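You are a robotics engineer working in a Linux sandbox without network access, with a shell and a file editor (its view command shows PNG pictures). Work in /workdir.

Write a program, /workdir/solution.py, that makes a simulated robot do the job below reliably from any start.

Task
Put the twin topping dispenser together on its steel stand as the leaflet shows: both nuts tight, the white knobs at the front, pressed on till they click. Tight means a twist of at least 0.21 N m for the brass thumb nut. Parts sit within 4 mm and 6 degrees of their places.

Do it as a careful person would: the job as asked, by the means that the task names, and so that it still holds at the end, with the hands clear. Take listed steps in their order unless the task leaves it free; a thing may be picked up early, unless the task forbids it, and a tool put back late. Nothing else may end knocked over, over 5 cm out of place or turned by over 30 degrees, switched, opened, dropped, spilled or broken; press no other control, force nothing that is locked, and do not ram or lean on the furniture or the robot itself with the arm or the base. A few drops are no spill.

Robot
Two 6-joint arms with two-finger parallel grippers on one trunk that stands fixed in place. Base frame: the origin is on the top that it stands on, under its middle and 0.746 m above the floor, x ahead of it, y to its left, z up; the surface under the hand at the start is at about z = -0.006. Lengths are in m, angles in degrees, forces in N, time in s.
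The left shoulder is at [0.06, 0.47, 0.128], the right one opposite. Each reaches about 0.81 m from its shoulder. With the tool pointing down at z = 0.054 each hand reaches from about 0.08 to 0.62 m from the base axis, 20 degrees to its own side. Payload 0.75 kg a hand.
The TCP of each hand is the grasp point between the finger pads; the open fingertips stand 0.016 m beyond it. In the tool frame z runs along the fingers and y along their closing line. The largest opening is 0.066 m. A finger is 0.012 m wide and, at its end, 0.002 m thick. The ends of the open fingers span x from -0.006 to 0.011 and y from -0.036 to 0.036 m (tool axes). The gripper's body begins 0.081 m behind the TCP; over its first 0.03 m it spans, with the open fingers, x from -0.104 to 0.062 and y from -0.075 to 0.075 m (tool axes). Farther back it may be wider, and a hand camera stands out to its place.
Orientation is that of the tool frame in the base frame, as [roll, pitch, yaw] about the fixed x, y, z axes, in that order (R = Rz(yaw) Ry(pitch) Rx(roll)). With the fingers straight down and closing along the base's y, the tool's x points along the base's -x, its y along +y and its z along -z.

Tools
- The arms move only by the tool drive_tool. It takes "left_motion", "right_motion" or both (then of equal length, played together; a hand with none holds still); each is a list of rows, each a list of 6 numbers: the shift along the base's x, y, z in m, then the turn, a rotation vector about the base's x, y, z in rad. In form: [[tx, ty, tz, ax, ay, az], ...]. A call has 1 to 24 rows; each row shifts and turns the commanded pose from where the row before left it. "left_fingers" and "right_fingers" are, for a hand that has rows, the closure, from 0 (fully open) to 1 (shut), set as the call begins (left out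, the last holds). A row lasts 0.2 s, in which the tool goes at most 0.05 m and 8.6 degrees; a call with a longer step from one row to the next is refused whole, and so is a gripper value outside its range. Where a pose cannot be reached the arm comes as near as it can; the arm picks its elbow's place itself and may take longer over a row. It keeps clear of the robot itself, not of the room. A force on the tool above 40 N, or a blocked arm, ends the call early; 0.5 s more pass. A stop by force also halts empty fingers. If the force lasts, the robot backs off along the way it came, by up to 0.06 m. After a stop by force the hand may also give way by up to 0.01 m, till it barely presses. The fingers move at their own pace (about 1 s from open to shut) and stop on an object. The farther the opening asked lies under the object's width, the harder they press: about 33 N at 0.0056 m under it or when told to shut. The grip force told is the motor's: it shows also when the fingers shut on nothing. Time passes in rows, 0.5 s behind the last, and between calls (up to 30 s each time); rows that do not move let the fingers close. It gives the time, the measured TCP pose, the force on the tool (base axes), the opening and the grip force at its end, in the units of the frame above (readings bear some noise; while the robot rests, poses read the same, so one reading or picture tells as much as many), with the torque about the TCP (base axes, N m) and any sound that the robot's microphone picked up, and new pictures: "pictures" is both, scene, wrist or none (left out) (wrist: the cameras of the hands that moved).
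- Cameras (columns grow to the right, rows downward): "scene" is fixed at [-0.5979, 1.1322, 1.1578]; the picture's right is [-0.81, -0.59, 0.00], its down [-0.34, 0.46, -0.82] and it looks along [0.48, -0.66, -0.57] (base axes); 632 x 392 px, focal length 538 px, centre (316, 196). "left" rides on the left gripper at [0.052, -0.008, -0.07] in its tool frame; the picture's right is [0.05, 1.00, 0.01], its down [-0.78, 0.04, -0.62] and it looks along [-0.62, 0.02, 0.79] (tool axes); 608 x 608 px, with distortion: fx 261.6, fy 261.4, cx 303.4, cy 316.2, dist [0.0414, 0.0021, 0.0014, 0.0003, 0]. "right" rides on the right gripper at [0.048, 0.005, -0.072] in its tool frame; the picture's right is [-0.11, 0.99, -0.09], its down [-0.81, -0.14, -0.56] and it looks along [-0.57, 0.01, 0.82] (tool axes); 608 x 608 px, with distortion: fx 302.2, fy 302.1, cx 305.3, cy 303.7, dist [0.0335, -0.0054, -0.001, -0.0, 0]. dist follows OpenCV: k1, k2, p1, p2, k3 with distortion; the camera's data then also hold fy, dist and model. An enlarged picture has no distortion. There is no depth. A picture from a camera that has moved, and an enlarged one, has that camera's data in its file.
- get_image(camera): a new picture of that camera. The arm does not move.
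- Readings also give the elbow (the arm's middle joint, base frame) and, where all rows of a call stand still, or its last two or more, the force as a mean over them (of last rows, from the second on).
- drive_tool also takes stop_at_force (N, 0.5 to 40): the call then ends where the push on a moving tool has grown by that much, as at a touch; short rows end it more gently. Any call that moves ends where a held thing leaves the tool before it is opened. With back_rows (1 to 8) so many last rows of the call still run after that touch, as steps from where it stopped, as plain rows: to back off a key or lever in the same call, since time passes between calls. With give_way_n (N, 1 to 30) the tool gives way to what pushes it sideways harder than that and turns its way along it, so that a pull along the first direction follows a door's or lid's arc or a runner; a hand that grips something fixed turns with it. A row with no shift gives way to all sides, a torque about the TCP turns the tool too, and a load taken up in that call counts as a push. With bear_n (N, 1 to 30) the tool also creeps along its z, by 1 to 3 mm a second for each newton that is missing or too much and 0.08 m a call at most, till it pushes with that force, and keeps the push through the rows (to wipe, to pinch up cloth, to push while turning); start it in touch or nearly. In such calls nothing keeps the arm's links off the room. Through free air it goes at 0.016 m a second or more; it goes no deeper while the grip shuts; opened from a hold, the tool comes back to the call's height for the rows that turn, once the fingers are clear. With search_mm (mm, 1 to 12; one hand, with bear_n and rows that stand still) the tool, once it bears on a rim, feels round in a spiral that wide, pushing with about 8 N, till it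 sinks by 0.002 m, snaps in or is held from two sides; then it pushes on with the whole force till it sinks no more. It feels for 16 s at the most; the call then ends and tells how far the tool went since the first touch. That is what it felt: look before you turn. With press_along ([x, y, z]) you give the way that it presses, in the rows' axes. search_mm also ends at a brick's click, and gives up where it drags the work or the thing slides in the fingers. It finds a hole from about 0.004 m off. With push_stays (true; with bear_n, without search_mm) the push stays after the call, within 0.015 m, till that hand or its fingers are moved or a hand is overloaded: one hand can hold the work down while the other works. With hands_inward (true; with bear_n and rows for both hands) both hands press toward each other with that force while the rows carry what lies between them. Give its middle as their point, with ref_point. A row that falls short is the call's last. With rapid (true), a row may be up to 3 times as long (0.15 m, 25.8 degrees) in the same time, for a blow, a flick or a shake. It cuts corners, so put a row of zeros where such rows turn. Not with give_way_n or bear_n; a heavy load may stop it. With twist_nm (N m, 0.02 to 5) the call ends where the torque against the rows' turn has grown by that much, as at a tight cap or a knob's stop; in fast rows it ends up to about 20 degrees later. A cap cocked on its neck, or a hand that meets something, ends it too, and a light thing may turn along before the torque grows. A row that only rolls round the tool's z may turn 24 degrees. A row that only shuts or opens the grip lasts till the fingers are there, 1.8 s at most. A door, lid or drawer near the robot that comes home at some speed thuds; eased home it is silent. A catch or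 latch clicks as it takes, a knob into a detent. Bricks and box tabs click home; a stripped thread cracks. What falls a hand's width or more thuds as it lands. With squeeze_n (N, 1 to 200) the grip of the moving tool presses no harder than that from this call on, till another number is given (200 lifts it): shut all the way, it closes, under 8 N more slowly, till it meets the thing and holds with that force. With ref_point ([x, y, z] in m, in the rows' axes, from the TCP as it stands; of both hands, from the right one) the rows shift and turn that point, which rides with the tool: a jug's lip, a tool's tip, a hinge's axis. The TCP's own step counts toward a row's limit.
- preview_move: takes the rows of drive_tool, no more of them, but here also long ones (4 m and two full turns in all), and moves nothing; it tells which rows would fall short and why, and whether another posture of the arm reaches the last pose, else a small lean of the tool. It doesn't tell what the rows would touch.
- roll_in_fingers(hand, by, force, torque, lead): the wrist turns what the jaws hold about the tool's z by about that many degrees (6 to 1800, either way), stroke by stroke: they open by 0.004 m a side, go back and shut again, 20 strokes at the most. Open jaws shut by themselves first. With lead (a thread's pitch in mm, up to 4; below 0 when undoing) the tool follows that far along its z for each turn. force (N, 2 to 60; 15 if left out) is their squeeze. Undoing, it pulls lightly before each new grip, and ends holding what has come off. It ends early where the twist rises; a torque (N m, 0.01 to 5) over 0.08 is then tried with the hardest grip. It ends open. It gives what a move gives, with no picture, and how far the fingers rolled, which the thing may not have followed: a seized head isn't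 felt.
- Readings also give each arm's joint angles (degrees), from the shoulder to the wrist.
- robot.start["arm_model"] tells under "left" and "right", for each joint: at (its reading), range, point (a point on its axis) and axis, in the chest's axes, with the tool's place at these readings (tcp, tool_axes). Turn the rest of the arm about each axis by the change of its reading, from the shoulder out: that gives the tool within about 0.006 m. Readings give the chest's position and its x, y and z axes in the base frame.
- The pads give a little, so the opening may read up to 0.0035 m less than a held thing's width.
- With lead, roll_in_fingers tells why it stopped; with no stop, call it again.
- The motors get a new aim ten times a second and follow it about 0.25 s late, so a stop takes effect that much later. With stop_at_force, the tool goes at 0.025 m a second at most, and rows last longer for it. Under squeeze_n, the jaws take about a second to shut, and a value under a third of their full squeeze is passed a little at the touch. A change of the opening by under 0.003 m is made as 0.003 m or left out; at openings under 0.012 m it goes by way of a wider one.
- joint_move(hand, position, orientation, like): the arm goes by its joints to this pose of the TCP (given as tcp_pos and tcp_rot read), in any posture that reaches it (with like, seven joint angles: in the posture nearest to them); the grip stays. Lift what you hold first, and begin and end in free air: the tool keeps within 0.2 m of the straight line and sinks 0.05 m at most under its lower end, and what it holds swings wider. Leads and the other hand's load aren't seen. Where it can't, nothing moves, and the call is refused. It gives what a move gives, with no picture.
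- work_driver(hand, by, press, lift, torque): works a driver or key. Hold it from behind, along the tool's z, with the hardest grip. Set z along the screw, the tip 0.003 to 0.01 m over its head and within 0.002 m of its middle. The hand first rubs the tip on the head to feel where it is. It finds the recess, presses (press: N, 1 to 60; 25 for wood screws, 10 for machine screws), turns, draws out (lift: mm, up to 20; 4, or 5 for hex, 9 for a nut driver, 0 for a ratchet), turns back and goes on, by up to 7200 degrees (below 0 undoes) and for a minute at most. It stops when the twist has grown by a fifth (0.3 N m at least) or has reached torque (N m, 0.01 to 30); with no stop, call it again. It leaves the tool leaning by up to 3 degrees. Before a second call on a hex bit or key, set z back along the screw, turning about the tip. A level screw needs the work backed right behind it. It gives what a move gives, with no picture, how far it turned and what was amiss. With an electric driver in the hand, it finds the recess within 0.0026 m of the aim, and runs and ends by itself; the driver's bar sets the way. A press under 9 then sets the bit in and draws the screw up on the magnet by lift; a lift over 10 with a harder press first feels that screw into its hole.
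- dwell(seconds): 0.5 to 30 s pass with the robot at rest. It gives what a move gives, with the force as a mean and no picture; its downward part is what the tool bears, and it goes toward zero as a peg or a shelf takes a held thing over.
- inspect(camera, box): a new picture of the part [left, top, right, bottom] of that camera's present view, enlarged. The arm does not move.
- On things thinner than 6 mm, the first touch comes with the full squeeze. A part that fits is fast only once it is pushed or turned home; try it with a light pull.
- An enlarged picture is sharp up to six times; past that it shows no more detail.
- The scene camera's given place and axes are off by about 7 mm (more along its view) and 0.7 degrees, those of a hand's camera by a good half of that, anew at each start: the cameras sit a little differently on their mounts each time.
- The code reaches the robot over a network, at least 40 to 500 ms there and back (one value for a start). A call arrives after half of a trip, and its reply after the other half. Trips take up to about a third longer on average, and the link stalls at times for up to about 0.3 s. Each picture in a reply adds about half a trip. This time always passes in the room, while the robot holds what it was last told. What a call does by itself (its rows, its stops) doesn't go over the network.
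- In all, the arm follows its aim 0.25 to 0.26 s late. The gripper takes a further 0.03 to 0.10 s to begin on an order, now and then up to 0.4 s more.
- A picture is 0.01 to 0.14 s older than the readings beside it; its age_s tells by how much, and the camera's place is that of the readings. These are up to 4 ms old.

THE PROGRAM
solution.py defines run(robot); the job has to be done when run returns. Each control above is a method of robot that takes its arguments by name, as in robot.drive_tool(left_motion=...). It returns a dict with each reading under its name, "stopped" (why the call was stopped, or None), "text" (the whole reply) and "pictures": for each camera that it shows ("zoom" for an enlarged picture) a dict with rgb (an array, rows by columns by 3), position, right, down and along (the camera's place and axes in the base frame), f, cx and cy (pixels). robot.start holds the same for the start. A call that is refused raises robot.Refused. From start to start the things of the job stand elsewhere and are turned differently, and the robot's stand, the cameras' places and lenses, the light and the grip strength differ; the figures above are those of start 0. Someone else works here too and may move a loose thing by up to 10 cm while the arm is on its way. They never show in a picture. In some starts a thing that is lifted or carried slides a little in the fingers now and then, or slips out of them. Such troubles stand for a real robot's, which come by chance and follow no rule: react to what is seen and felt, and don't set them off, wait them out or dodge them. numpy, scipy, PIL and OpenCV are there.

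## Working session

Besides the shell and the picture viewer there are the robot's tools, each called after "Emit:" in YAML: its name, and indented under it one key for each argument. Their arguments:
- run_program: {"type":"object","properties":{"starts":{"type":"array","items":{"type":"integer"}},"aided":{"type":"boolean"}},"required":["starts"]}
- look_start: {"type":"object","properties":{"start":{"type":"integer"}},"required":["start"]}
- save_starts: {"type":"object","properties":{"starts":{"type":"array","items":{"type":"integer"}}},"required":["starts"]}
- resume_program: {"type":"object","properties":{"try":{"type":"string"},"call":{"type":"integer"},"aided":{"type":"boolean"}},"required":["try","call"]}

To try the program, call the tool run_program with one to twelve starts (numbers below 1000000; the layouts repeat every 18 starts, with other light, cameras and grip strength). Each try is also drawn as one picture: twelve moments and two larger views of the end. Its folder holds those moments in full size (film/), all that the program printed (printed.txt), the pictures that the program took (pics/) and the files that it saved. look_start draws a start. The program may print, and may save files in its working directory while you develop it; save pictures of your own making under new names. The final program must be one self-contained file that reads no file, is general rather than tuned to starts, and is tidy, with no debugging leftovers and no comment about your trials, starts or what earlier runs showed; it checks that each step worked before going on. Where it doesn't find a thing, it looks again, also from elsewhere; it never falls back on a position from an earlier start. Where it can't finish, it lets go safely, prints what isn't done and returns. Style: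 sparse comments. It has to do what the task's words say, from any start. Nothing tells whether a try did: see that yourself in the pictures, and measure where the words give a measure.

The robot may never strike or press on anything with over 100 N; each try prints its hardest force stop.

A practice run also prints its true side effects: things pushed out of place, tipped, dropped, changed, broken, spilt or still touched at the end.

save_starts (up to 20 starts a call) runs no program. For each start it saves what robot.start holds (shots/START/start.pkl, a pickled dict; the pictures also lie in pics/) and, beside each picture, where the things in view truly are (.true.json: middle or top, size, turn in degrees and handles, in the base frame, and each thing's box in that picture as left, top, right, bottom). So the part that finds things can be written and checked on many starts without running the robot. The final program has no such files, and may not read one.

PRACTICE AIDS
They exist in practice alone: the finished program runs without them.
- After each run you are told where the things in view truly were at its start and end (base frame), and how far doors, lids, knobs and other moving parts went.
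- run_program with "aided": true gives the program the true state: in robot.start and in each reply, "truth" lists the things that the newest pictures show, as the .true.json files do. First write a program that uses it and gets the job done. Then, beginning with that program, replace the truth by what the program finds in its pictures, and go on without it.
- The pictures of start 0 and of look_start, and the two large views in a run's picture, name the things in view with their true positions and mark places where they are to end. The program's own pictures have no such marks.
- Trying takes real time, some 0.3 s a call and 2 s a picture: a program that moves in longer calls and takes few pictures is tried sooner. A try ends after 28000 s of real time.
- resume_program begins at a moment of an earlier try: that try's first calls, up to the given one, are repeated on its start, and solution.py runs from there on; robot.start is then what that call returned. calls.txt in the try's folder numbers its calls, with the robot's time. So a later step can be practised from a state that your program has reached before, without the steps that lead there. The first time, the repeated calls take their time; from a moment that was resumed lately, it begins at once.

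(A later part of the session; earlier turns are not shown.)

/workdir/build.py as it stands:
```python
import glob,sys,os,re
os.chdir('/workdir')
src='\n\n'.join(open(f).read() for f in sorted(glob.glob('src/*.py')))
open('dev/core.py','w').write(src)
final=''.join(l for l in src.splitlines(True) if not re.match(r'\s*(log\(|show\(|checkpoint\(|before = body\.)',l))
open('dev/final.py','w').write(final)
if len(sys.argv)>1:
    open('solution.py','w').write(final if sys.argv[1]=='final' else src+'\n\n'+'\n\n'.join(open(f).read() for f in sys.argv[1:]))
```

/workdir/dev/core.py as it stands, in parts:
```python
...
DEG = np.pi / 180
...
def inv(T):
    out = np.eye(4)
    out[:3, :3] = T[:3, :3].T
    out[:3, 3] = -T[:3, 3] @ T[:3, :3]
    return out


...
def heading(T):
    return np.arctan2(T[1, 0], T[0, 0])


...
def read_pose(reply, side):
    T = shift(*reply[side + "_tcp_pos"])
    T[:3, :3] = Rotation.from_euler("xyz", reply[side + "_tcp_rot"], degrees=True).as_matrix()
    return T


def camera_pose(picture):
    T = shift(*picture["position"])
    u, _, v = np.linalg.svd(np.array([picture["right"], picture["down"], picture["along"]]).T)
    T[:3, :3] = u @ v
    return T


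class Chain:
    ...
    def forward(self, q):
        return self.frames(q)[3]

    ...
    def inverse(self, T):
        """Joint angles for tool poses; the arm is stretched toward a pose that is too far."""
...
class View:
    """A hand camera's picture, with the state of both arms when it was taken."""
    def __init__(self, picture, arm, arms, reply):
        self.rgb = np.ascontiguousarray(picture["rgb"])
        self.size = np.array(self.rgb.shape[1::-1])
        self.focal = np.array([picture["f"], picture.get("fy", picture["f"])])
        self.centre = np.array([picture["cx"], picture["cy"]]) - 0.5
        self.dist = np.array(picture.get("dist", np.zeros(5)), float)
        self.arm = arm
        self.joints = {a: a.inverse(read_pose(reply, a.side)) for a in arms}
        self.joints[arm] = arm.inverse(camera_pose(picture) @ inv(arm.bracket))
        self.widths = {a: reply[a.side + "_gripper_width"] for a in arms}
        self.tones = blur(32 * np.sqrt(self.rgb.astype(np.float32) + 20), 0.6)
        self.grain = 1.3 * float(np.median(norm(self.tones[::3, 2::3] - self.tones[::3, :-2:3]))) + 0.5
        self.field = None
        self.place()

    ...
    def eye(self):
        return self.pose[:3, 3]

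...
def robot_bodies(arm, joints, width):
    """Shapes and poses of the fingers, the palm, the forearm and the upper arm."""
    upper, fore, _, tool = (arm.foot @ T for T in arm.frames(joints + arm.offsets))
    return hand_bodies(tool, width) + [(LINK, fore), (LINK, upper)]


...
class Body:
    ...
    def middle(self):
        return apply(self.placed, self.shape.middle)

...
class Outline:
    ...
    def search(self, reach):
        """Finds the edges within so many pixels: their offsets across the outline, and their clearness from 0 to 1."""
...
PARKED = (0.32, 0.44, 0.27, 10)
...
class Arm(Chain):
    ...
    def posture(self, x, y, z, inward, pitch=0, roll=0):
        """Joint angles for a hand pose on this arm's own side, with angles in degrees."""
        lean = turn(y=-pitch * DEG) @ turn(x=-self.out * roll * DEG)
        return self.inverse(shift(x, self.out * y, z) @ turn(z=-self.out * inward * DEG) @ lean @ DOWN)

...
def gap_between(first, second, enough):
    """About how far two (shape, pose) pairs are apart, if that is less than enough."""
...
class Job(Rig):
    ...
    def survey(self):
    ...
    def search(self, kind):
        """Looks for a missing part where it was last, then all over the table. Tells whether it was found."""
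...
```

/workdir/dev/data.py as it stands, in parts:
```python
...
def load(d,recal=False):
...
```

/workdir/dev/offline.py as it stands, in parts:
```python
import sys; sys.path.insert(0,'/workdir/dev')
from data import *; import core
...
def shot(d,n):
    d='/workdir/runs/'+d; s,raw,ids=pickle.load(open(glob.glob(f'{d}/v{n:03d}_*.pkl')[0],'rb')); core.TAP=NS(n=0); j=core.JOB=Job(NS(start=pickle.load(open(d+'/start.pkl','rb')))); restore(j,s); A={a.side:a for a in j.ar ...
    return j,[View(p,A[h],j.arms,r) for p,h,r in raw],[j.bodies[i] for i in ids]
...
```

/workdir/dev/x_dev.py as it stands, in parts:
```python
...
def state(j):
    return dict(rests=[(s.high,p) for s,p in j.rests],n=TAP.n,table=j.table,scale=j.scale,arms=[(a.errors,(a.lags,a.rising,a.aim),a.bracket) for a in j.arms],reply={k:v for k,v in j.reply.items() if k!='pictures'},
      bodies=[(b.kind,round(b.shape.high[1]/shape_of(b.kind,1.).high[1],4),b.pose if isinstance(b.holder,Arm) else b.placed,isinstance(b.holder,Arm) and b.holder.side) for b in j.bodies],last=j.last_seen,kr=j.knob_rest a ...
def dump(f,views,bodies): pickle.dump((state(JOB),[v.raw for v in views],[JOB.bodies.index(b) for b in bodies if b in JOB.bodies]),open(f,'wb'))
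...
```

```bash
cd /workdir; python3 build.py final; python3 - <<'E'
import cv2,glob,numpy as np,json,re
d='runs/078_start147'
F=sorted(glob.glob(d+'/film/*.png')); ims=[cv2.imread(f,0).astype(np.float32) for f in F]; h,w=ims[0].shape; print(h,w)
k=w/320
x0,x1,y0,y1=[int(v*k) for v in (124,150,25,55)]
for f,im in zip(F,ims):
    W=np.eye(2,3,dtype=np.float32); W[:,2]=x0,y0
    try:
        c,W=cv2.findTransformECC(ims[0][y0:y1,x0:x1],im,W,cv2.MOTION_TRANSLATION); print(f[-13:],round(c,3),(W[:,2]-[x0,y0]).round(2))
    except Exception as e: print(f,'-')
L=[l.split() for l in open(d+'/calls.txt') if l[0].isdigit()]
T={int(l[0]):float(l[1]) for l in L}
P=sorted((int(re.search(r'(\d+)_',f.split('/')[-1])[1]),f) for f in glob.glob(d+'/pics/*.json'))
for n,f in P:
    if 36<n<1000:
        j=json.load(open(f)); p=np.array(j['position']); a=np.array(j['along'])
        print(f"{n}:{T[n]:.0f}{f.split('_')[-1][0]}({p[0]:.2f},{p[1]:.2f},{p[2]:.2f})",end=' ')
E
grep -n "does not get where" -B14 -A3 src/60_motion.py
```

```text
400 640
ilm/00_0s.png 0.997 [ 0.03 -0.01]
m/01_105s.png 0.977 [-0.04 -0.01]
m/02_181s.png 0.911 [-0.01 -0.  ]
m/03_354s.png 0.977 [-0.03 -0.01]
m/04_550s.png 0.977 [-0.03 -0.01]
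m/05_941s.png 0.972 [-0.07 -0.  ]
/06_1158s.png 0.976 [-0.04 -0.02]
/07_1610s.png 0.858 [-1.21 -0.61]
/08_1984s.png 0.976 [-0.84 -0.6 ]
/09_2712s.png 0.977 [-0.82 -0.6 ]
/10_3172s.png 0.976 [-0.83 -0.59]
/11_3623s.png 0.99 [-0.8 -0.6]
39:79l(0.13,0.20,0.37) 40:80r(0.14,-0.20,0.36) 43:86l(0.17,0.22,0.36) 44:87r(0.17,-0.21,0.36) 51:97r(0.17,-0.37,0.14) 62:123r(0.17,-0.37,0.13) 71:132z(0.53,0.24,0.15) 72:134z(0.53,0.24,0.15) 77:142z(0.13,0.13,0.16) 78:144z(0.13,0.13,0.16) 79:144r(0.36,-0.06,0.13) 90:162z(0.13,0.13,0.16) 91:163z(0.13,0.13,0.16) 92:164r(0.37,-0.06,0.11) 95:169z(0.13,0.13,0.16) 96:170r(0.37,-0.06,0.14) 102:183r(0.22,-0.12,0.13) 114:204r(0.22,-0.11,0.11) 122:214z(0.49,0.17,0.17) 123:216z(0.49,0.17,0.17) 128:225z(0.20,0.09,0.17) 129:230z(0.20,0.09,0.17) 130:230r(0.36,-0.09,0.20) 136:238z(0.20,0.09,0.17) 137:240z(0.20,0.09,0.17) 138:242r(0.36,-0.09,0.18) 141:247z(0.20,0.09,0.17) 142:248z(0.20,0.09,0.17) 143:249r(0.36,-0.08,0.18) 147:258z(0.20,0.09,0.17) 148:264r(0.36,-0.10,0.22) 154:273l(0.20,0.24,0.13) 164:283l(0.20,0.24,0.13) 172:298z(0.46,-0.10,0.17) 176:303z(0.18,0.10,0.17) 177:304l(0.36,0.15,0.23) 183:318z(0.18,0.10,0.17) 184:320l(0.36,0.15,0.21) 194:342z(0.18,0.10,0.17) 195:346l(0.36,0.14,0.21) 351:666l(0.35,0.09,0.24) 352:668r(0.18,0.10,0.17) 353:670z(0.18,0.10,0.17) 354:672l(0.35,0.09,0.24) 360:687r(0.11,-0.13,0.14) 366:702r(0.11,-0.13,0.13) 373:716z(0.42,0.06,0.17) 377:726z(0.18,-0.03,0.17) 378:729r(0.33,-0.17,0.23) 383:739z(0.18,-0.03,0.17) 384:741r(0.33,-0.18,0.21) 549:1084l(0.18,-0.03,0.17) 550:1086r(0.34,-0.19,0.24) 551:1086z(0.18,-0.03,0.17) 552:1086r(0.34,-0.19,0.24) 560:1102r(0.29,-0.34,0.14) 569:1116r(0.30,-0.37,0.12) 579:1139z(0.50,0.22,0.15) 583:1151z(0.20,0.14,0.16) 584:1152r(0.37,-0.05,0.21) 591:1164z(0.20,0.14,0.16) 592:1164r(0.37,-0.04,0.20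) 595:1176z(0.20,0.14,0.16) 596:1182r(0.37,-0.04,0.19) 599:1189z(0.20,0.14,0.16) 600:1190r(0.37,-0.04,0.18) 603:1197z(0.20,0.14,0.16) 604:1202r(0.36,-0.07,0.23) 611:1209r(0.45,-0.10,0.16) 621:1228r(0.20,-0.03,0.31) 625:1236r(0.51,-0.24,0.25) 628:1243r(0.26,-0.24,0.26) 631:1246r(0.12,-0.03,0.26) 635:1252r(0.51,-0.03,0.18) 646:1278r(0.51,-0.02,0.16) 655:1294z(0.48,0.10,0.20) 659:1302z(0.19,0.04,0.16) 660:1302r(0.38,-0.04,0.25) 668:1315z(0.19,0.04,0.16) 669:1315r(0.38,-0.04,0.23) 673:1328z(0.19,0.04,0.16) 674:1328r(0.38,-0.04,0.22) 677:1332z(0.19,0.04,0.16) 678:1334r(0.38,-0.05,0.27) 684:1345l(0.35,0.35,0.15) 691:1366l(0.36,0.35,0.14) 697:1378z(0.43,-0.13,0.30) 701:1386z(0.18,0.08,0.21) 702:1386l(0.33,0.06,0.26) 712:1401z(0.18,0.08,0.21) 713:1405l(0.33,0.06,0.24) 716:1410z(0.18,0.08,0.21) 717:1412l(0.32,0.06,0.23) 720:1417z(0.18,0.08,0.21) 721:1418l(0.33,0.06,0.23) 724:1423z(0.18,0.08,0.21) 725:1425l(0.33,0.06,0.26) 730:1434r(0.25,-0.32,0.14) 737:1452r(0.25,-0.32,0.14) 744:1459z(0.49,0.12,0.20) 749:1467z(0.23,0.09,0.21) 750:1470r(0.30,-0.07,0.26) 755:1482z(0.23,0.09,0.21) 756:1482r(0.30,-0.08,0.24) 759:1487z(0.23,0.09,0.21) 760:1487r(0.30,-0.08,0.23) 763:1495z(0.23,0.09,0.21) 764:1496r(0.30,-0.08,0.22) 767:1501z(0.23,0.09,0.21) 768:1502r(0.28,-0.09,0.26) 773:1511l(0.50,0.19,0.19) 783:1528l(0.52,0.15,0.15) 792:1550z(0.49,-0.14,0.24) 796:1560z(0.18,-0.03,0.19) 797:1560l(0.30,0.04,0.28) 806:1615z(0.18,-0.03,0.19) 807:1620l(0.30,0.04,0.27) 810:1627z(0.18,-0.03,0.19) 811:1630l(0.30,0.04,0.26) 814:1637z(0.18,-0.03,0.19) 815:1640l(0.30,0.04,0.26) 818:1646z(0.18,-0.03,0.19) 819:1650l(0.25,0.05,0.32) 824:1686r(0.29,-0.30,0.22) 832:1700r(0.32,-0.29,0.19) 837:1711r(0.20,-0.03,0.32) 841:1719r(0.51,-0.24,0.25) 844:1730r(0.26,-0.24,0.26) 847:1732r(0.12,-0.03,0.26) 851:1737r(0.50,-0.26,0.34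) 855:1745r(0.14,-0.27,0.26) 859:1753r(0.54,-0.48,0.25) 863:1760r(0.31,-0.11,0.31) 868:1766r(0.53,-0.22,0.31) 872:1777r(0.27,-0.23,0.24) 876:1789r(0.57,-0.39,0.24) 880:1794r(0.39,-0.11,0.28) 883:1802r(0.45,-0.22,0.22) 894:1828r(0.45,-0.22,0.16) 902:1842z(0.54,0.21,0.21) 906:1848z(0.10,0.10,0.21) 907:1850r(0.29,-0.05,0.24) 916:1878z(0.10,0.10,0.21) 917:1880r(0.29,-0.05,0.22) 920:1884z(0.10,0.10,0.21) 921:1884r(0.29,-0.05,0.22) 924:1886z(0.10,0.10,0.21) 925:1886r(0.29,-0.05,0.21) 928:1897z(0.10,0.10,0.21) 929:1898r(0.21,-0.04,0.23) 938:1917z(0.41,0.29,0.16) 941:1921z(0.41,0.29,0.16) 945:1926l(0.27,0.31,0.15) 951:1952l(0.24,0.31,0.15) 959:1971z(0.17,-0.15,0.36) 962:1976z(0.28,-0.22,0.20) 963:1977l(0.30,0.06,0.23) 974:2004z(0.28,-0.22,0.20) 975:2005l(0.33,0.07,0.24) 983:2029l(0.29,0.09,0.28) 984:2029r(0.28,-0.22,0.20) 985:2030z(0.28,-0.22,0.20) 986:2036l(0.29,0.09,0.28) 987:2036z(0.28,-0.22,0.20) 988:2037l(0.29,0.09,0.28) 995:2061z(0.38,0.47,0.16) 998:2066z(0.38,0.47,0.16) 294-        """Makes sure that the rows to come start from the posture and the aim that they are reckoned from."""
295-        if np.abs(arm.q - arm.joints).max() > 5 * DEG:
296-            upright = self.route(arm, arm.joints, arm.posture(*PARKED))[0]
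297-            for q in np.linspace(arm.joints, upright, int(np.abs(upright - arm.joints).max() / (30 * DEG)) + 2)[1:]:
298-                self.swing(arm, q)
299-        with contextlib.suppress(Failed):
300-            self.swing(arm, arm.q)
301-
302-    def travel(self, arm, goal, **options):
303-        for _ in range(3):
304-            self.anchor(arm)
305-            self.drive({arm: self.route(arm, arm.q, goal)}, 0.6 if arm.held else 0.8, **options)
306-            if apart(arm.tool, arm.actual(goal))[0] < 0.02:
307-                return
308:        raise Failed(f"the {arm.side} arm does not get where it should")
309-
310-    def park(self, arm):
311-        if np.abs(arm.q - arm.posture(*PARKED)).max() > 5 * DEG:
--
339-        The joints stick and slip, so each is left alone once it is right.
340-        """
341-        for left in range(4, -1, -1):
342-            change, shifts = arm.correction(goal, point, radius)
343-            off = np.abs(shifts) > np.where(np.arange(6) == 1, upward, across)
344-            if not off.any() or not left:
345-                log("trim", 4 - left, shifts[3:], between(goal, arm.tool))
346-                return
347-            self.drive({arm: [arm.q + 0.85 * change * off]}, 0.1)
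348-
349-    def reach(self, arm, goal, upward=1.5 * MM):
350-        self.settle(arm, goal, 3.5 * MM, 2)
351-        self.trim(arm, goal, (0, 0, 0.01), 0.02, 0.8 * MM, upward)
352-        if apart(arm.tool, goal)[0] > 6 * MM:
353:            raise Failed(f"the {arm.side} hand does not get where it should")
354-
355-    def dip(self, arm, goal, point, radius):
356-        """Lowers a point of the tool frame to the goal's, gently and without the elbow, which sticks."""
```

Emit:
save_starts:
  starts: [147]

```text
shots/147: start.pkl, pics/000_scene.true.json, pics/000_right.true.json, pics/000_left.true.json
```

```bash
cd /workdir && grep -n "def find_leaflet" -A22 src/45_find.py; grep -n -i "leaflet" src/32_parts.py src/60_motion.py src/65_plan.py; grep -n "def leaflet" -A8 src/32_parts.py; grep -n "def clearance" -A62 src/60_motion.py; grep -n "def sights" -B12 -A10 src/65_plan.py; ls runs/078_start147/pics | head -12; cat runs/078_start147/pics/625_right.json
```

```text
226:def find_leaflet(table, colours, views, stand):
227-    """The board with the leaflet, found by the long white edge at its foot."""
228-    white = stamp(likeness(colours, "leaflet"), apply(stand.pose, 1.1 * stand.shape.corners), (TOP_X[0], TOP_Y[0]), 0)
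229-    edges = np.maximum(white - np.roll(white, 6, 0), 0) * (level_grid(0)[..., 0] > 0.3)
230-    options = []
231-    for place, guess in spots(edges * table_area(colours), Shape([box(6, 205, 1)]).corners, 15):
232-        trials = [Body("leaflet", shape_of("leaflet", scale), shift(*place, table) @ turn(z=guess + angle) @ shift(0.085 * scale))
233-                  for scale in SCALES for angle in np.linspace(-1.5, 1.5, 4) * DEG]
234-        near = best_views(trials[len(trials) // 2], views, [], 7)
235-        options.append(best_fitting(trials, near, [], 0.024, len(near)))
236-        if options[-1].agreement > CLEAR:
237-            break
238-    return sorted(options, key=lambda body: body.agreement)[-1:]
239-
240-
241-def find_rest(knobs, table, views, others):
242-    """The wooden rest on which the knobs lie, across it or lengthwise."""
243-    trials = [Body("rest", shape_of("rest", scale), shift(*knob.pose[:2, 3], table)
244-                   @ turn(z=heading(knob.pose) + (quarter + angle) * DEG) @ shift(0.036 * scale))
245-              for knob in knobs[:1] for quarter in range(0, 360, 90) for angle in range(-12, 13, 4) for scale in SCALES[3:-5:2]]
246-    if trials:
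247-        return best_fitting(trials, best_views(knobs[0], views, others, 7), others, 0.01)
248-
src/32_parts.py:86:def leaflet_solids():
src/32_parts.py:92:          "lid": lid_solids, "rest": rest_solids, "leaflet": leaflet_solids}
86:def leaflet_solids():
87-    return [Solid(rectangle((-94, -91), 205, 0), rectangle((55, 58), 205, 259)), box((-91, 94), 205, (-2, -1))], []
88-
89-
90-SOLIDS = {"stand": stand_solids, "dish": dish_solids, "bridge": bridge_solids, "nut": nut_solids,
91-          "chute": chute_solids, "wheel": wheel_solids, "hopper": hopper_solids, "knob": knob_solids,
92-          "lid": lid_solids, "rest": rest_solids, "leaflet": leaflet_solids}
93-ROUND_ABOUT = {"nut": (0, 0, 1), "knob": (1, 0, 0)}
94-
239:    def clearance(self, arm, q, width=None, skip=(), pieces=slice(4), enough=0.03, floor=0.0):
240-        """The least gap between an arm, with what it holds, and everything else."""
241-        moving = robot_bodies(arm, q, arm.width if width is None else width)[pieces]
242-        if arm.held and arm.held not in skip:
243-            moving.append((arm.held.shape, arm.actual(q) @ arm.held.pose))
244-        other = self.other(arm)
245-        standing = [(b.shape, b.placed) for b in self.bodies if b not in skip and b.holder is not arm] + self.fixtures
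246-        if other not in skip:
247-            standing += robot_bodies(other, other.q, other.width)
248-        lowest = min(apply(pose, shape.corners)[:, 2].min() for shape, pose in moving if shape is not LINK)
249-        gap = min(enough, lowest - self.table - floor)
250-        for pair in itertools.product(moving, standing):
251-            if gap > 0:
252-                gap = gap_between(*pair, gap)
253-        return gap
254-
255-    def route(self, arm, start, goal):
256-        """A free path of joint angles to the goal: straight if it can be, else over or around things."""
257-        ends = [(arm.actual(q)[:3, 3], 0.7 * self.clearance(arm, q)) for q in (start, goal)]
258-
259-        def free(q):
260-            point = arm.actual(q)[:3, 3]
261-            needed = caution * min([0.025] + [max(gap, 0) + 0.12 * norm(point - end) for end, gap in ends])
262-            floor = (caution == 1) * min([TRAVEL_FLOOR] + [max(1.2 * norm((point - end)[:2]) - 0.02, 0) for end, _ in ends])
263-            return self.clearance(arm, q, enough=needed + MM, floor=floor) >= needed and not arm.kept_out(q, arm.width - 0.012)
264-
265-        def barred(*leg):
266-            a, b = nodes[list(leg)]
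267-            between_ends = np.linspace(a, b, int(np.abs(b - a) @ [30, 30, 25, 12, 12, 7]) + 3)[1:-1]
268-            return 0 if all(map(free, np.r_[between_ends[2::4], between_ends[::4], between_ends[1::2]])) else np.inf
269-
270-        def beside(q, height, back, swing):
271-            T = shift(-back * np.cos(q[0]), -back * np.sin(q[0]), height) @ arm.forward(q)
272-            return np.clip(arm.inverse(T) + [swing, 0, 0, 0, 0, 0], JOINT_LOW + JOINT_MARGIN, JOINT_HIGH)
273-
274-        scattered = np.random.default_rng(0).uniform((0.01, -0.03, -0.45), (0.22, 0.2, 0.45), (40, 3))
275-        for caution, count in ((1, 0), (0.7, 15), (0.4, 30), (0.2, 40)):
276-            stops = [arm.posture(*PARKED), arm.posture(0.3, 0.25, 0.33, 40, 25)]
277-            stops += [beside(q, *detour) for q in (start, goal) for detour in [*DETOURS, *scattered[:count]]]
278-            nodes = np.array([start, goal, *filter(free, stops)])
279-            way = lazy_shortest(norm((nodes[:, None] - nodes) * [1, 1, 0.8, 0.3, 0.3, 0.15]) + 0.01, barred)[0]
280-            if way:
281-                return list(nodes[way[1:]])
282-        raise Failed(f"the {arm.side} arm has no free way")
283-
284-    def swing(self, arm, q):
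285-        """Moves by the joints. Unlike rows, this gives the robot its aim and its posture outright."""
286-        arm.reset_aim()
287-        aim = arm.forward(q + arm.lag)
288-        self.call("joint_move", hand=arm.side, position=aim[:3, 3].tolist(), like=np.insert(q * arm.signs / DEG, 2, 0).tolist(),
289-                  orientation=Rotation.from_matrix(aim[:3, :3]).as_euler("xyz", degrees=True).tolist())
290-        if not self.reply["stopped"]:
291-            arm.aim = aim
292-
293-    def anchor(self, arm):
294-        """Makes sure that the rows to come start from the posture and the aim that they are reckoned from."""
295-        if np.abs(arm.q - arm.joints).max() > 5 * DEG:
296-            upright = self.route(arm, arm.joints, arm.posture(*PARKED))[0]
297-            for q in np.linspace(arm.joints, upright, int(np.abs(upright - arm.joints).max() / (30 * DEG)) + 2)[1:]:
298-                self.swing(arm, q)
299-        with contextlib.suppress(Failed):
300-            self.swing(arm, arm.q)
301-
204-
205-def aimed(arm, eye, point):
206-    """The tool's pose that puts its camera at the eye, with the point in view clear of the fingers."""
207-    frames = []
208-    for sight, up in ((unit(point - eye), [0, 0, 1]), (unit(np.array([-0.2, 0, 1])), [-1, 0, 0])):
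209-        side = unit(np.cross(up, sight))
210-        frames.append(np.c_[side, np.cross(sight, side), sight])
211-    tool = shift(*eye)
212-    tool[:3, :3] = frames[0] @ frames[1].T
213-    return tool @ shift(*-arm.mount[:3, 3])
214-
215-
216:def sights(rig, arm, point, distance, rises):
217-    """The directions from which an arm can look at a point of the table, each with its joint angles."""
218-    for bearing, rise in itertools.product(range(0, 360, 30), rises):
219-        sight = direction(bearing * DEG, rise * DEG)
220-        tool = aimed(arm, point + distance * sight, point)
221-        if arm.strain(tool) < np.inf and rig.clearance(arm, arm.readings(tool), skip=[rig.other(arm)]) >= 0.03:
222-            yield sight, arm.readings(tool)
223-
224-
225-def viewpoints(rig, arm, bodies, spots, radius, count=2):
226-    """Joint angles from which an arm's camera sees most of these bodies around the spots, from differing sides."""
000_left.json
000_left.png
000_right.json
000_right.png
000_scene.json
000_scene.png
007_left.json
007_left.png
008_right.json
008_right.png
010_left.json
010_left.png
{"position": [0.5109, -0.2369, 0.2545], "right": [-0.8983, -0.4392, -0.0136], "down": [-0.1397, 0.256, 0.9565], "along": [-0.4166, 0.8612, -0.2913], "f": 249.8, "cx": 299.0, "cy": 311.9, "fy": 250.5, "dist": [0.0695, -0.0021, 0.0008, -0.0003, 0], "model": "radial", "age_s": 0.035}
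```

```bash
cd /workdir/dev && cat > t_147.py <<'E'
import sys,re,json; sys.path.insert(0,'/workdir/dev')
from offline import *
d='/workdir/runs/078_start147'; st=pickle.load(open('/workdir/shots/147/start.pkl','rb'))
core.TAP=NS(n=0); j=core.JOB=Job(NS(start=st)); A={a.side:a for a in j.arms}
def pic(f):
    p=json.load(open(f)); p['rgb']=cv2.imread(f[:-4]+'png')[...,::-1]; return p
P=sorted((int(re.search(r'(\d+)_',f.split('/')[-1])[1]),f) for f in glob.glob(d+'/pics/*.json'))
S=[f for n,f in P if 0<n<46]
def reply(ps):
    r={}
    for s,a in A.items():
        T=camera_pose(ps[s])@inv(a.bracket) if s in ps else a.forward(a.posture(*PARKED))
        r[s+'_tcp_pos']=T[:3,3]; r[s+'_tcp_rot']=Rotation.from_matrix(T[:3,:3]).as_euler('xyz',degrees=True); r[s+'_gripper_width']=.066
    return r
V=[]
for l,r in zip(S[::2],S[1::2]):
    ps=dict(left=pic(l),right=pic(r)); V+=[View(ps[s],A[s],j.arms,reply(ps)) for s in ps]
it=iter(V); j.park=j.drive=lambda *a,**k:None; j.view=lambda a:next(it)
j.survey()
for b in j.bodies: print(b.kind,b.middle.round(3)*1000,round(heading(b.pose)/DEG),round(b.agreement,2),b.shape.high*1000)
pickle.dump(state(j),open(d+'/c45.pkl','wb')); pickle.dump(st,open(d+'/start.pkl','wb'))
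leaf=[b for b in j.bodies if b.kind=='leaflet'][0]; a=A['right']
for n,f in P:
    if 550<n<900 and 'left' not in f:
        p=json.load(open(f))
        if 'zoom' in f: continue
        q=a.inverse(camera_pose(p)@inv(a.bracket))
        print(n,[round(1e3*gap_between(x,(leaf.shape,leaf.pose),.2)) for x in robot_bodies(a,q,.066)],(q/DEG).round())
E
timeout 550 python3 t_147.py; cat ../shots/147/pics/*.true.json | tr '}' '\n' | grep -i leaflet | cut -c1-300
```

```text
0 agreeing 3396
0 1 -0.00147 [('stand', 0.67), ('bridge', 0.6), ('leaflet', 0.56), ('dish', 0.49), ('wheel', 0.62), ('wheel', 0.6), ('nut', 0.61), ('nut', 0.61), ('knob', 0.56), ('knob', 0.52), ('lid', 0.57), ('lid', 0.49), ('chute', 0.59), ('chute', 0.5), ('hopper', 0.6), ('hopper', 0.5)]
stand [377. -24.  62.] -8 0.67 [ 59.77 139.53 124.94]
bridge [230. -39.  15.] 1 0.6 [ 27.89 139.63   7.85]
leaflet [ 615. -404.  132.] -7 0.56 [ 95.88 209.1  264.18]
dish [ 169. -329.    7.] 10 0.49 [27.79 84.76 19.79]
wheel [ 309. -366.   19.] -27 0.62 [25.99 22.49 19.98]
wheel [411. 320.  19.] -25 0.6 [25.99 22.49 19.98]
nut [238. 202.   7.] 0 0.61 [14.79 14.79 15.99]
nut [127. -86.   7.] 0 0.61 [14.79 14.79 15.99]
knob [202. 292.  21.] 14 0.56 [12.99 17.19 17.19]
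knob [196. 369.  21.] 20 0.52 [12.99 17.19 17.19]
lid [ 427. -489.   11.] 62 0.57 [48.98 28.99 27.99]
lid [421. 206.  13.] 58 0.49 [48.98 28.99 27.99]
chute [ 297. -460.   26.] 7 0.59 [22.99 27.99 53.97]
chute [490. -45.  25.] 149 0.5 [22.99 27.99 53.97]
hopper [ 399. -266.   61.] 21 0.6 [ 47.98  31.48 124.94]
hopper [586.  69.  61.] 128 0.5 [ 47.98  31.48 124.94]
552 [200, 157, 200, 200, 200] [ 46.  14.  82.   4.  80. -39.]
560 [172, 200, 165, 200, 200] [ 32. -10. 131. -24.  72. 124.]
569 [165, 200, 154, 200, 200] [ 27.  -8. 135. -27.  66. 123.]
584 [200, 192, 199, 200, 200] [ 51.  31.  62.  20.  61. -37.]
592 [200, 187, 195, 200, 200] [ 52.  32.  61.  19.  61. -37.]
596 [200, 185, 192, 200, 200] [ 52.  32.  63.  18.  59. -37.]
600 [200, 185, 191, 200, 200] [ 52.  33.  63.  18.  59. -37.]
604 [200, 195, 200, 200, 200] [ 51.  27.  63.  18.  66. -37.]
611 [157, 92, 92, 173, 200] [ 43.  48.  40.   6.  81. -19.]
621 [200, 200, 200, 200, 200] [ 71.  20.  58. -14.  93.  66.]
625 [171, 112, 87, 149, 200] [ 23.  34.  49.  37.  98. -94.]
628 [200, 200, 200, 200, 200] [ 46. -17. 115.  14.  47. -22.]
631 [200, 200, 200, 200, 200] [ 85.  15.  78. -30.  83.  84.]
635 [96, 162, 96, 176, 200] [ 43.  46.  42.   6.  80. 161.]
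646 [87, 162, 87, 163, 200] [ 43.  49.  42.   6.  78. 161.]
660 [166, 200, 200, 200, 200] [ 49.  22.  71.   9.  76. 144.]
669 [161, 200, 200, 200, 200] [ 49.  24.  72.  10.  74. 143.]
674 [157, 200, 195, 200, 200] [ 49.  24.  75.   9.  71. 143.]
678 [169, 200, 200, 200, 200] [ 48.  21.  70.   9.  79. 143.]
730 [193, 200, 198, 200, 200] [ 36. -16. 137. -20.  50.  74.]
737 [186, 200, 193, 200, 200] [ 35. -15. 137. -20.  48.  73.]
750 [200, 187, 200, 200, 200] [56. 12. 82. -9. 61. 67.]
756 [200, 186, 200, 200, 200] [55. 11. 88. -8. 54. 68.]
760 [200, 186, 200, 200, 200] [55. 10. 91. -9. 50. 69.]
764 [200, 186, 200, 200, 200] [55. 11. 92. -9. 48. 69.]
768 [200, 199, 200, 200, 200] [56.  5. 92. -8. 53. 69.]
824 [180, 159, 200, 200, 200] [ 36. -16. 122.  -7.  44.  17.]
832 [154, 130, 197, 200, 200] [ 34.  -9. 121.  -7.  37.  16.]
837 [200, 200, 200, 200, 200] [ 71.  21.  57. -14.  93.  65.]
841 [170, 110, 86, 147, 200] [ 23.  34.  49.  37.  98. -94.]
844 [200, 200, 200, 200, 200] [ 45. -17. 115.  15.  47. -23.]
847 [200, 200, 200, 200, 200] [ 85.  15.  78. -30.  83.  84.]
851 [200, 192, 189, 200, 200] [  28.   20.   53.    5.  108. -154.]
855 [200, 200, 200, 200, 200] [ 72. -31. 126. -29.  74.  75.]
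859 [134, 70, 52, 115, 200] [  -5.   28.   58.   32.  109. -121.]
863 [200, 200, 200, 200, 200] [ 54.  13.  69. -13. 103. 108.]
868 [151, 142, 144, 200, 200] [  30.   34.   36.    6.  111. -153.]
872 [192, 188, 200, 200, 200] [ 52. -12. 113. -26.  59.  60.]
876 [107, 43, 35, 82, 200] [   5.   38.   44.   36.  108. -110.]
880 [166, 200, 182, 200, 200] [ 47.  26.  55. -14. 102. 100.]
883 [107, 89, 64, 173, 200] [30. 29. 63.  3. 83.  5.]
894 [73, 57, 39, 141, 200] [30. 32. 70.  3. 74.  4.]
, {"name": "leaflet", "centre": [0.626, -0.346, 0.131], "size": [0.419, 0.192, 0.265], "yaw": -96.0, "tilt": 0, "foot_top_z": [-0.001, 0.263], "box": [-14, 424, 168, 622]
, {"name": "leaflet", "centre": [0.626, -0.346, 0.131], "size": [0.419, 0.192, 0.265], "yaw": -96.0, "tilt": 0, "foot_top_z": [-0.001, 0.263], "box": [87, 281, 528, 610]
, {"name": "leaflet", "centre": [0.626, -0.346, 0.131], "size": [0.419, 0.192, 0.265], "yaw": -96.0, "tilt": 0, "foot_top_z": [-0.001, 0.263], "box": [246, 0, 382, 133]
```

```bash
cd /workdir && python3 - <<'E'
import cv2,numpy as np
d='runs/078_start147'
L=[l.split() for l in open(d+'/calls.txt') if l[0].isdigit()]
prev=0; out=[]
for l in L:
    n,t=int(l[0]),float(l[1])
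    if 604<=n<=662 or 690<=n<=704 or 783<=n<=810: out.append(f"{n}{l[3][0]}{t-prev:.1f}")
    prev=t
print(' '.join(out))
ims=[cv2.resize(cv2.imread(f'{d}/film/{f}')[0:220,190:520],None,fx=2,fy=2,interpolation=cv2.INTER_CUBIC) for f in ('06_1158s.png','07_1610s.png')]
P=[cv2.resize(cv2.imread(f'{d}/pics/{n}_right.png')[::-1,::-1],(440,440)) for n in (611,635,730)]
im=np.vstack([np.hstack(ims),np.hstack(P)]); cv2.imwrite('pics/t147.png',(255*(im/255)**.7).astype(np.uint8))
E
```

```text
604d4.8 605i0.2 606g0.2 607d1.9 608d1.0 609d1.0 610d1.1 611d1.1 612d1.8 613d4.9 614i0.1 615g0.3 616d2.5 617d4.9 618i0.1 619g0.3 620d1.9 621d2.5 622i0.1 623g0.2 624j2.2 625d5.2 626j0.9 627d5.7 628d0.9 629g0.1 630d1.4 631d1.0 632d1.1 633d1.2 634d2.3 635d2.0 636g0.3 637j1.0 638d5.3 639d1.1 640j1.0 641d5.0 642i0.2 643j0.9 644d6.3 645d4.6 646i0.3 647g0.2 648d3.6 649d1.1 650d1.0 651d1.1 652d1.0 653d1.1 654d2.0 655d4.9 656i0.1 657g0.3 658d2.8 659d4.8 660i0.2 661g0.2 662d2.9 690d6.3 691d5.2 692i0.2 693g0.2 694d3.4 695d1.1 696d2.0 697d4.9 698i0.1 699g0.3 700d2.8 701d4.8 702i0.2 703g0.2 704d2.6 783j0.9 784d4.0 785g0.2 786j0.9 787d4.3 788g0.1 789j2.5 790d5.8 791d3.2 792g0.2 793j0.9 794d5.7 795d3.2 796g0.2 797j0.9 798d5.8 799d2.4 800g0.2 801j0.9 802d5.6 803d3.3 804g0.1 805j31.0 806d5.6 807d4.6 808g0.2 809j0.9 810d5.8
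```

View /workdir/pics/t147.png

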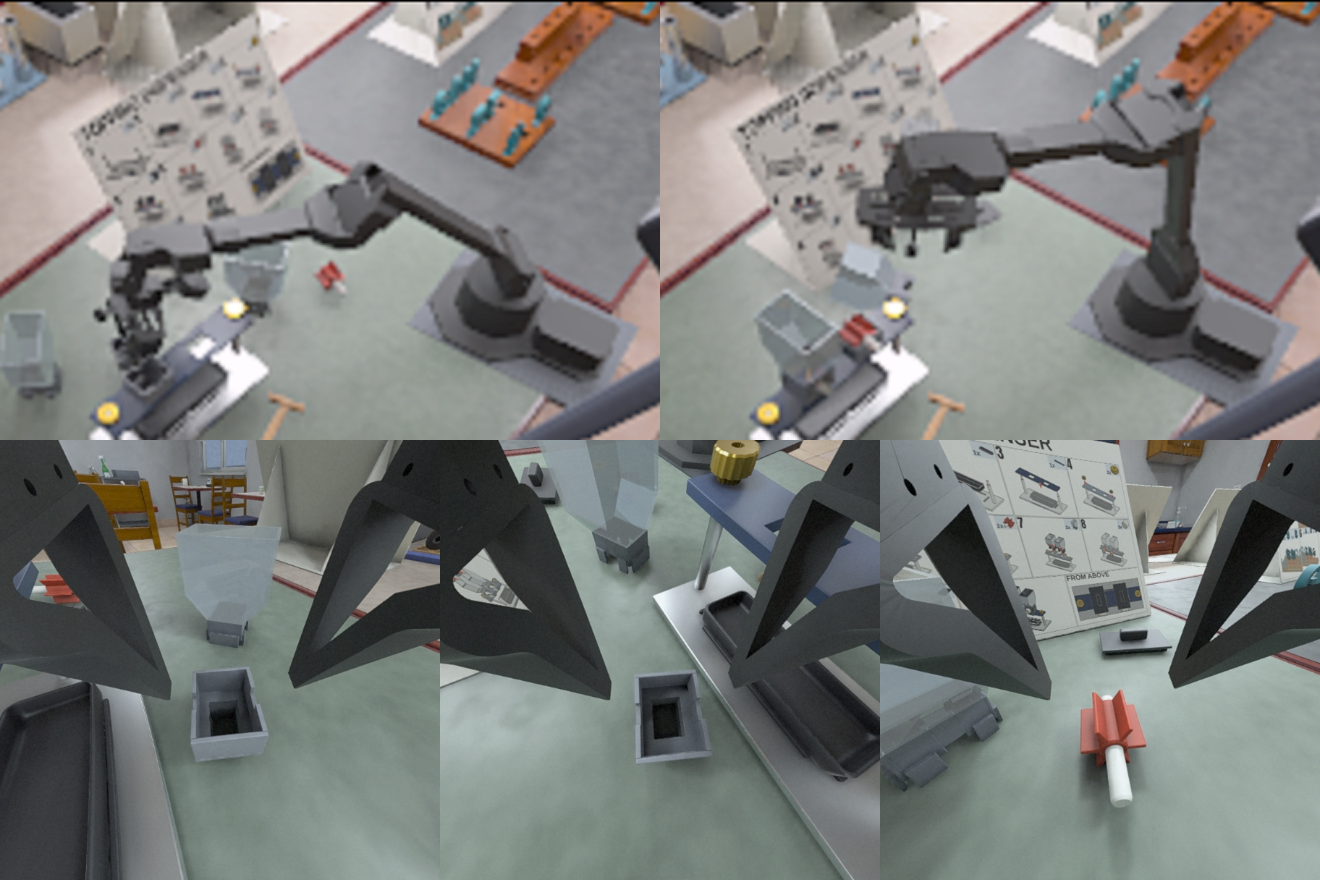

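```bash
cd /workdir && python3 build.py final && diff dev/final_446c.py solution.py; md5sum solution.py
```

```text
1421c1421
<          "knob": [((-1, 0, 0), 0, 34.4, 8, 0), ((0, 0, 0), 90, 26, 9, 2)],
---
>          "knob": [((-1, 0, 0), 0, 34.4, 8, 0), ((0, 0, 0), 90, 26, 9, 2)] + [((0, y, 1), 90, 26, 4, 30) for y in (-9, 9)],
ca86d372d0049e16ce5c7e7ab5df4602  solution.py
```

Emit:
run_program:
  starts: [149,150,151,152,153,154]

```text
start 149: the program ran to its end; ended at 2175 s after 959 calls; force stops 0; side effects: none; picture: runs/082_start149/film.png
truly, at the start (base frame, m): spill dish middle [0.077, -0.305, 0.009], turned 161.0 degrees; dispenser bridge middle [0.133, 0.01, 0.016], turned 90.0 degrees; topping chute middle [0.252, 0.461, 0.026], turned 161.0 degrees; paddle wheel middle [0.294, 0.321, 0.019], turned -71.0 degrees; topping hopper middle [0.49, 0.115, 0.061], turned -109.0 degrees; hopper lid middle [0.448, 0.307, 0.013], turned -100.0 degrees; topping chute middle [0.121, -0.232, 0.026], turned -127.0 degrees; paddle wheel middle [0.219, -0.322, 0.019], turned -100.0 degrees; topping hopper middle [0.262, -0.186, 0.061], turned -83.0 degrees; hopper lid middle [0.37, -0.249, 0.013], turned -123.0 degrees; brass thumb nut middle [0.189, 0.259, 0.008], turned -111.0 degrees; paddle knob middle [0.136, 0.292, 0.022], turned 104.0 degrees; brass thumb nut middle [0.193, -0.121, 0.008], turned -93.0 degrees; paddle knob middle [0.135, 0.218, 0.021], turned 97.0 degrees; leaflet middle [0.574, -0.292, 0.13], turned -91.0 degrees
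truly, at the end (base frame, m): spill dish middle [0.309, 0.039, 0.022], turned 95.0 degrees; dispenser bridge middle [0.309, 0.038, 0.106], turned 95.0 degrees; topping chute middle [0.305, 0.087, 0.113], turned 95.0 degrees; topping hopper middle [0.305, 0.087, 0.19], turned -85.0 degrees; hopper lid middle [0.305, 0.088, 0.256], turned -85.0 degrees; topping chute middle [0.313, -0.01, 0.113], turned -85.0 degrees; topping hopper middle [0.313, -0.009, 0.19], turned -85.0 degrees; hopper lid middle [0.314, -0.009, 0.256], turned -85.0 degrees; brass thumb nut middle [0.299, 0.16, 0.117], turned -102.0 degrees; paddle knob middle [0.27, -0.014, 0.137], turned -84.0 degrees; brass thumb nut middle [0.318, -0.082, 0.117], turned -160.0 degrees; paddle knob middle [0.262, 0.082, 0.137], turned -84.0 degrees; leaflet middle [0.574, -0.292, 0.13], turned -91.0 degrees; knob rest middle [0.135, 0.254, 0.004], turned -91.0 degrees; wooden g letter middle [0.339, -0.808, 0.037], turned -91.0 degrees; wooden r letter middle [0.26, -0.807, 0.037], turned 89.0 degrees
Setback: a chute has been moved.
The dispenser is put together.

start 150: the program ran to its end; ended at 2188 s after 1061 calls; force stops 0; side effects: none; picture: runs/082_start150/film.png
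truly, at the start (base frame, m): spill dish middle [0.393, -0.424, 0.001], turned 36.0 degrees; dispenser bridge middle [0.198, 0.033, 0.008], turned 80.0 degrees; topping chute middle [0.552, 0.257, 0.017], turned -129.0 degrees; paddle wheel middle [0.37, 0.327, 0.011], turned -58.0 degrees; topping hopper middle [0.484, 0.149, 0.051], turned -147.0 degrees; hopper lid middle [0.511, 0.328, 0.005], turned 115.0 degrees; topping chute middle [0.522, -0.031, 0.017], turned 153.0 degrees; paddle wheel middle [0.307, -0.181, 0.011], turned -80.0 degrees; topping hopper middle [0.446, -0.15, 0.051], turned 105.0 degrees; hopper lid middle [0.193, -0.237, 0.005], turned -166.0 degrees; brass thumb nut middle [0.287, 0.255, -0.001], turned 51.0 degrees; paddle knob middle [0.244, 0.449, 0.013], turned -23.0 degrees; brass thumb nut middle [0.211, -0.132, -0.001], turned 15.0 degrees; paddle knob middle [0.218, 0.383, 0.013], turned 68.0 degrees; dispenser stand middle [0.369, 0.044, 0.051], turned -83.0 degrees; bridge rest middle [0.205, 0.059, -0.002], turned -105.0 degrees
truly, at the end (base frame, m): spill dish middle [0.371, 0.045, 0.013], turned 97.0 degrees; dispenser bridge middle [0.369, 0.045, 0.095], turned 97.0 degrees; topping chute middle [0.363, 0.092, 0.102], turned 98.0 degrees; topping hopper middle [0.363, 0.091, 0.178], turned -82.0 degrees; hopper lid middle [0.363, 0.091, 0.243], turned 98.0 degrees; topping chute middle [0.375, -0.003, 0.102], turned 99.0 degrees; topping hopper middle [0.375, -0.002, 0.178], turned 99.0 degrees; hopper lid middle [0.375, -0.002, 0.243], turned -81.0 degrees; brass thumb nut middle [0.355, 0.162, 0.107], turned -84.0 degrees; paddle knob middle [0.332, -0.009, 0.126], turned -82.0 degrees; brass thumb nut middle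 [0.385, -0.074, 0.107], turned 163.0 degrees; paddle knob middle [0.322, 0.085, 0.126], turned -81.0 degrees; knob rest middle [0.232, 0.417, -0.004], turned -113.0 degrees; leaflet middle [0.64, -0.298, 0.125], turned -91.0 degrees; wooden r letter middle [0.369, -0.798, 0.034], turned 92.0 degrees; wooden n letter middle [0.278, -0.8, 0.034], turned -88.0 degrees
Setback: a hopper slipped out of the fingers.
The dispenser is put together.

start 151: the program ran to its end; ended at 2169 s after 1140 calls; force stops 0; side effects: none; picture: runs/082_start151/film.png
truly, at the start (base frame, m): spill dish middle [0.024, -0.271, 0.004], turned 44.0 degrees; dispenser bridge middle [0.246, 0.01, 0.01], turned 81.0 degrees; topping chute middle [0.5, 0.011, 0.021], turned -13.0 degrees; paddle wheel middle [0.431, 0.188, 0.014], turned -54.0 degrees; topping hopper middle [0.597, 0.253, 0.056], turned 164.0 degrees; hopper lid middle [0.47, 0.319, 0.008], turned -82.0 degrees; topping chute middle [0.536, -0.125, 0.021], turned 122.0 degrees; paddle wheel middle [0.32, -0.394, 0.014], turned -74.0 degrees; topping hopper middle [0.324, -0.267, 0.056], turned -26.0 degrees; hopper lid middle [0.351, -0.546, 0.008], turned -28.0 degrees; brass thumb nut middle [0.133, 0.161, 0.002], turned -44.0 degrees; paddle knob middle [0.216, 0.358, 0.016], turned 73.0 degrees; brass thumb nut middle [0.23, -0.187, 0.002], turned -175.0 degrees; paddle knob middle [0.196, 0.292, 0.016], turned 64.0 degrees; leaflet middle [0.59, -0.427, 0.13], turned -92.0 degrees; knob rest middle [0.206, 0.325, -0.001], turned -107.0 degrees
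truly, at the end (base frame, m): spill dish middle [0.366, -0.055, 0.017], turned 87.0 degrees; dispenser bridge middle [0.364, -0.056, 0.102], turned 87.0 degrees; topping chute middle [0.366, -0.006, 0.109], turned -93.0 degrees; topping hopper middle [0.366, -0.006, 0.188], turned 87.0 degrees; hopper lid middle [0.365, -0.006, 0.257], turned -93.0 degrees; topping chute middle [0.362, -0.106, 0.109], turned 87.0 degrees; topping hopper middle [0.362, -0.106, 0.188], turned -93.0 degrees; hopper lid middle [0.362, -0.106, 0.257], turned 87.0 degrees; paddle knob middle [0.322, -0.005, 0.134], turned -92.0 degrees; paddle knob middle [0.318, -0.104, 0.134], turned -93.0 degrees; knob rest middle [0.206, 0.324, -0.001], turned -107.0 degrees; leaflet middle [0.59, -0.427, 0.13], turned -92.0 degrees
The dispenser is put together.

start 152: the program ran to its end; ended at 2290 s after 963 calls; force stops 0; side effects: none; picture: runs/082_start152/film.png
truly, at the start (base frame, m): spill dish middle [0.374, -0.499, 0.009], turned -89.0 degrees; dispenser bridge middle [0.293, -0.072, 0.015], turned 99.0 degrees; topping chute middle [0.24, 0.351, 0.026], turned 84.0 degrees; paddle wheel middle [0.308, 0.256, 0.019], turned -53.0 degrees; topping hopper middle [0.573, -0.034, 0.061], turned 140.0 degrees; hopper lid middle [0.531, 0.117, 0.013], turned 72.0 degrees; topping chute middle [0.369, -0.259, 0.026], turned -167.0 degrees; paddle wheel middle [0.324, -0.367, 0.019], turned -72.0 degrees; topping hopper middle [0.5, -0.333, 0.061], turned -105.0 degrees; hopper lid middle [0.548, -0.51, 0.013], turned 173.0 degrees; brass thumb nut middle [0.224, 0.111, 0.007], turned -97.0 degrees; paddle knob middle [0.138, 0.207, 0.021], turned 103.0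 degrees; brass thumb nut middle [0.227, -0.296, 0.007], turned -28.0 degrees; paddle knob middle [0.147, 0.14, 0.021], turned 98.0 degrees; leaflet middle [0.688, -0.371, 0.132], turned -84.0 degrees; bridge rest middle [0.285, -0.09, 0.005], turned -84.0 degrees
truly, at the end (base frame, m): spill dish middle [0.392, -0.048, 0.022], turned 94.0 degrees; dispenser bridge middle [0.391, -0.049, 0.107], turned 94.0 degrees; topping chute middle [0.388, 0.0, 0.114], turned -87.0 degrees; topping hopper middle [0.388, 0.0, 0.192], turned 93.0 degrees; hopper lid middle [0.388, 0.0, 0.259], turned 93.0 degrees; topping chute middle [0.395, -0.099, 0.114], turned -86.0 degrees; topping hopper middle [0.395, -0.098, 0.192], turned -86.0 degrees; hopper lid middle [0.395, -0.098, 0.259], turned 94.0 degrees; brass thumb nut middle [0.383, 0.074, 0.118], turned 79.0 degrees; paddle knob middle [0.345, -0.002, 0.138], turned -87.0 degrees; brass thumb nut middle [0.4, -0.171, 0.118], turned 142.0 degrees; paddle knob middle [0.352, -0.101, 0.138], turned -87.0 degrees; leaflet middle [0.688, -0.371, 0.132], turned -84.0 degrees; knob rest middle [0.143, 0.174, 0.004], turned -82.0 degrees; bridge rest middle [0.285, -0.09, 0.005], turned -84.0 degrees
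The dispenser is put together.

start 153: the program ran to its end; ended at 2126 s after 1055 calls; force stops 0; side effects: none; picture: runs/082_start153/film.png
truly, at the start (base frame, m): spill dish middle [0.068, -0.322, 0.002], turned -166.0 degrees; dispenser bridge middle [0.152, 0.007, 0.009], turned 64.0 degrees; topping chute middle [0.058, 0.287, 0.02], turned 172.0 degrees; paddle wheel middle [0.215, 0.189, 0.013], turned -99.0 degrees; topping hopper middle [0.426, 0.39, 0.056], turned -91.0 degrees; hopper lid middle [0.42, 0.261, 0.006], turned 82.0 degrees; topping chute middle [0.324, -0.339, 0.02], turned 15.0 degrees; paddle wheel middle [0.212, -0.362, 0.013], turned -96.0 degrees; topping hopper middle [0.482, -0.082, 0.056], turned -69.0 degrees; hopper lid middle [0.316, -0.464, 0.006], turned 17.0 degrees; brass thumb nut middle [0.312, 0.143, 0.0], turned -72.0 degrees; paddle knob middle [0.142, 0.253, 0.014], turned 88.0 degrees; brass thumb nut middle [0.19, -0.205, 0.0], turned -118.0 degrees; paddle knob middle [0.14, 0.185, 0.014], turned 88.0 degrees; leaflet middle [0.548, -0.4, 0.122], turned -96.0 degrees; dispenser stand middle [0.304, -0.047, 0.056], turned -95.0 degrees
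truly, at the end (base frame, m): spill dish middle [0.304, -0.046, 0.016], turned -95.0 degrees; dispenser bridge middle [0.304, -0.048, 0.103], turned 85.0 degrees; topping hopper middle [0.308, 0.003, 0.19], turned -96.0 degrees; hopper lid middle [0.308, 0.003, 0.26], turned 84.0 degrees; topping chute middle [0.3, -0.099, 0.11], turned 85.0 degrees; topping hopper middle [0.3, -0.099, 0.19], turned -95.0 degrees; hopper lid middle [0.299, -0.1, 0.26], turned -95.0 degrees; paddle knob middle [0.264, 0.007, 0.135], turned -95.0 degrees; brass thumb nut middle [0.293, -0.173, 0.115], turned 12.0 degrees; paddle knob middle [0.256, -0.094, 0.135], turned -96.0 degrees; leaflet middle [0.548, -0.4, 0.122], turned -96.0 degrees; knob rest middle [0.141, 0.218, -0.003], turned -92.0 degrees
Setback: a dish has been moved.
The dispenser is put together.

start 154: the program ran to its end; ended at 2326 s after 1073 calls; force stops 0; side effects: none; picture: runs/082_start154/film.png
truly, at the start (base frame, m): spill dish middle [0.079, -0.241, 0.008], turned -5.0 degrees; dispenser bridge middle [0.205, 0.013, 0.014], turned 76.0 degrees; topping chute middle [0.293, 0.465, 0.025], turned 56.0 degrees; paddle wheel middle [0.486, 0.223, 0.018], turned -91.0 degrees; topping hopper middle [0.58, 0.001, 0.061], turned -116.0 degrees; hopper lid middle [0.524, 0.317, 0.012], turned -178.0 degrees; topping chute middle [0.248, -0.348, 0.025], turned 112.0 degrees; paddle wheel middle [0.351, -0.352, 0.018], turned -127.0 degrees; topping hopper middle [0.455, -0.279, 0.061], turned -108.0 degrees; hopper lid middle [0.481, -0.39, 0.012], turned 67.0 degrees; brass thumb nut middle [0.304, 0.215, 0.006], turned -114.0 degrees; paddle knob middle [0.177, 0.327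, 0.02], turned -79.0 degrees; brass thumb nut middle [0.225, -0.211, 0.006], turned 161.0 degrees; paddle knob middle [0.195, 0.256, 0.02], turned 104.0 degrees; dispenser stand middle [0.376, -0.004, 0.061], turned -91.0 degrees; knob rest middle [0.186, 0.292, 0.003], turned -76.0 degrees
truly, at the end (base frame, m): spill dish middle [0.375, -0.004, 0.021], turned 88.0 degrees; dispenser bridge middle [0.376, -0.003, 0.108], turned 89.0 degrees; topping chute middle [0.377, 0.047, 0.115], turned -91.0 degrees; paddle wheel middle [0.368, 0.046, 0.141], turned -91.0 degrees; topping hopper middle [0.378, 0.047, 0.196], turned -91.0 degrees; hopper lid middle [0.378, 0.046, 0.265], turned -91.0 degrees; topping chute middle [0.375, -0.053, 0.115], turned 89.0 degrees; topping hopper middle [0.375, -0.054, 0.196], turned -91.0 degrees; hopper lid middle [0.375, -0.054, 0.265], turned 89.0 degrees; brass thumb nut middle [0.379, 0.122, 0.12], turned -175.0 degrees; paddle knob middle [0.331, -0.052, 0.141], turned -92.0 degrees; brass thumb nut middle [0.373, -0.131, 0.12], turned 135.0 degrees; paddle knob middle [0.332, 0.047, 0.141], turned -91.0 degrees; knob rest middle [0.186, 0.292, 0.003], turned -76.0 degrees; leaflet middle [0.652, -0.341, 0.124], turned -91.0 degrees
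The dispenser is put together.
```

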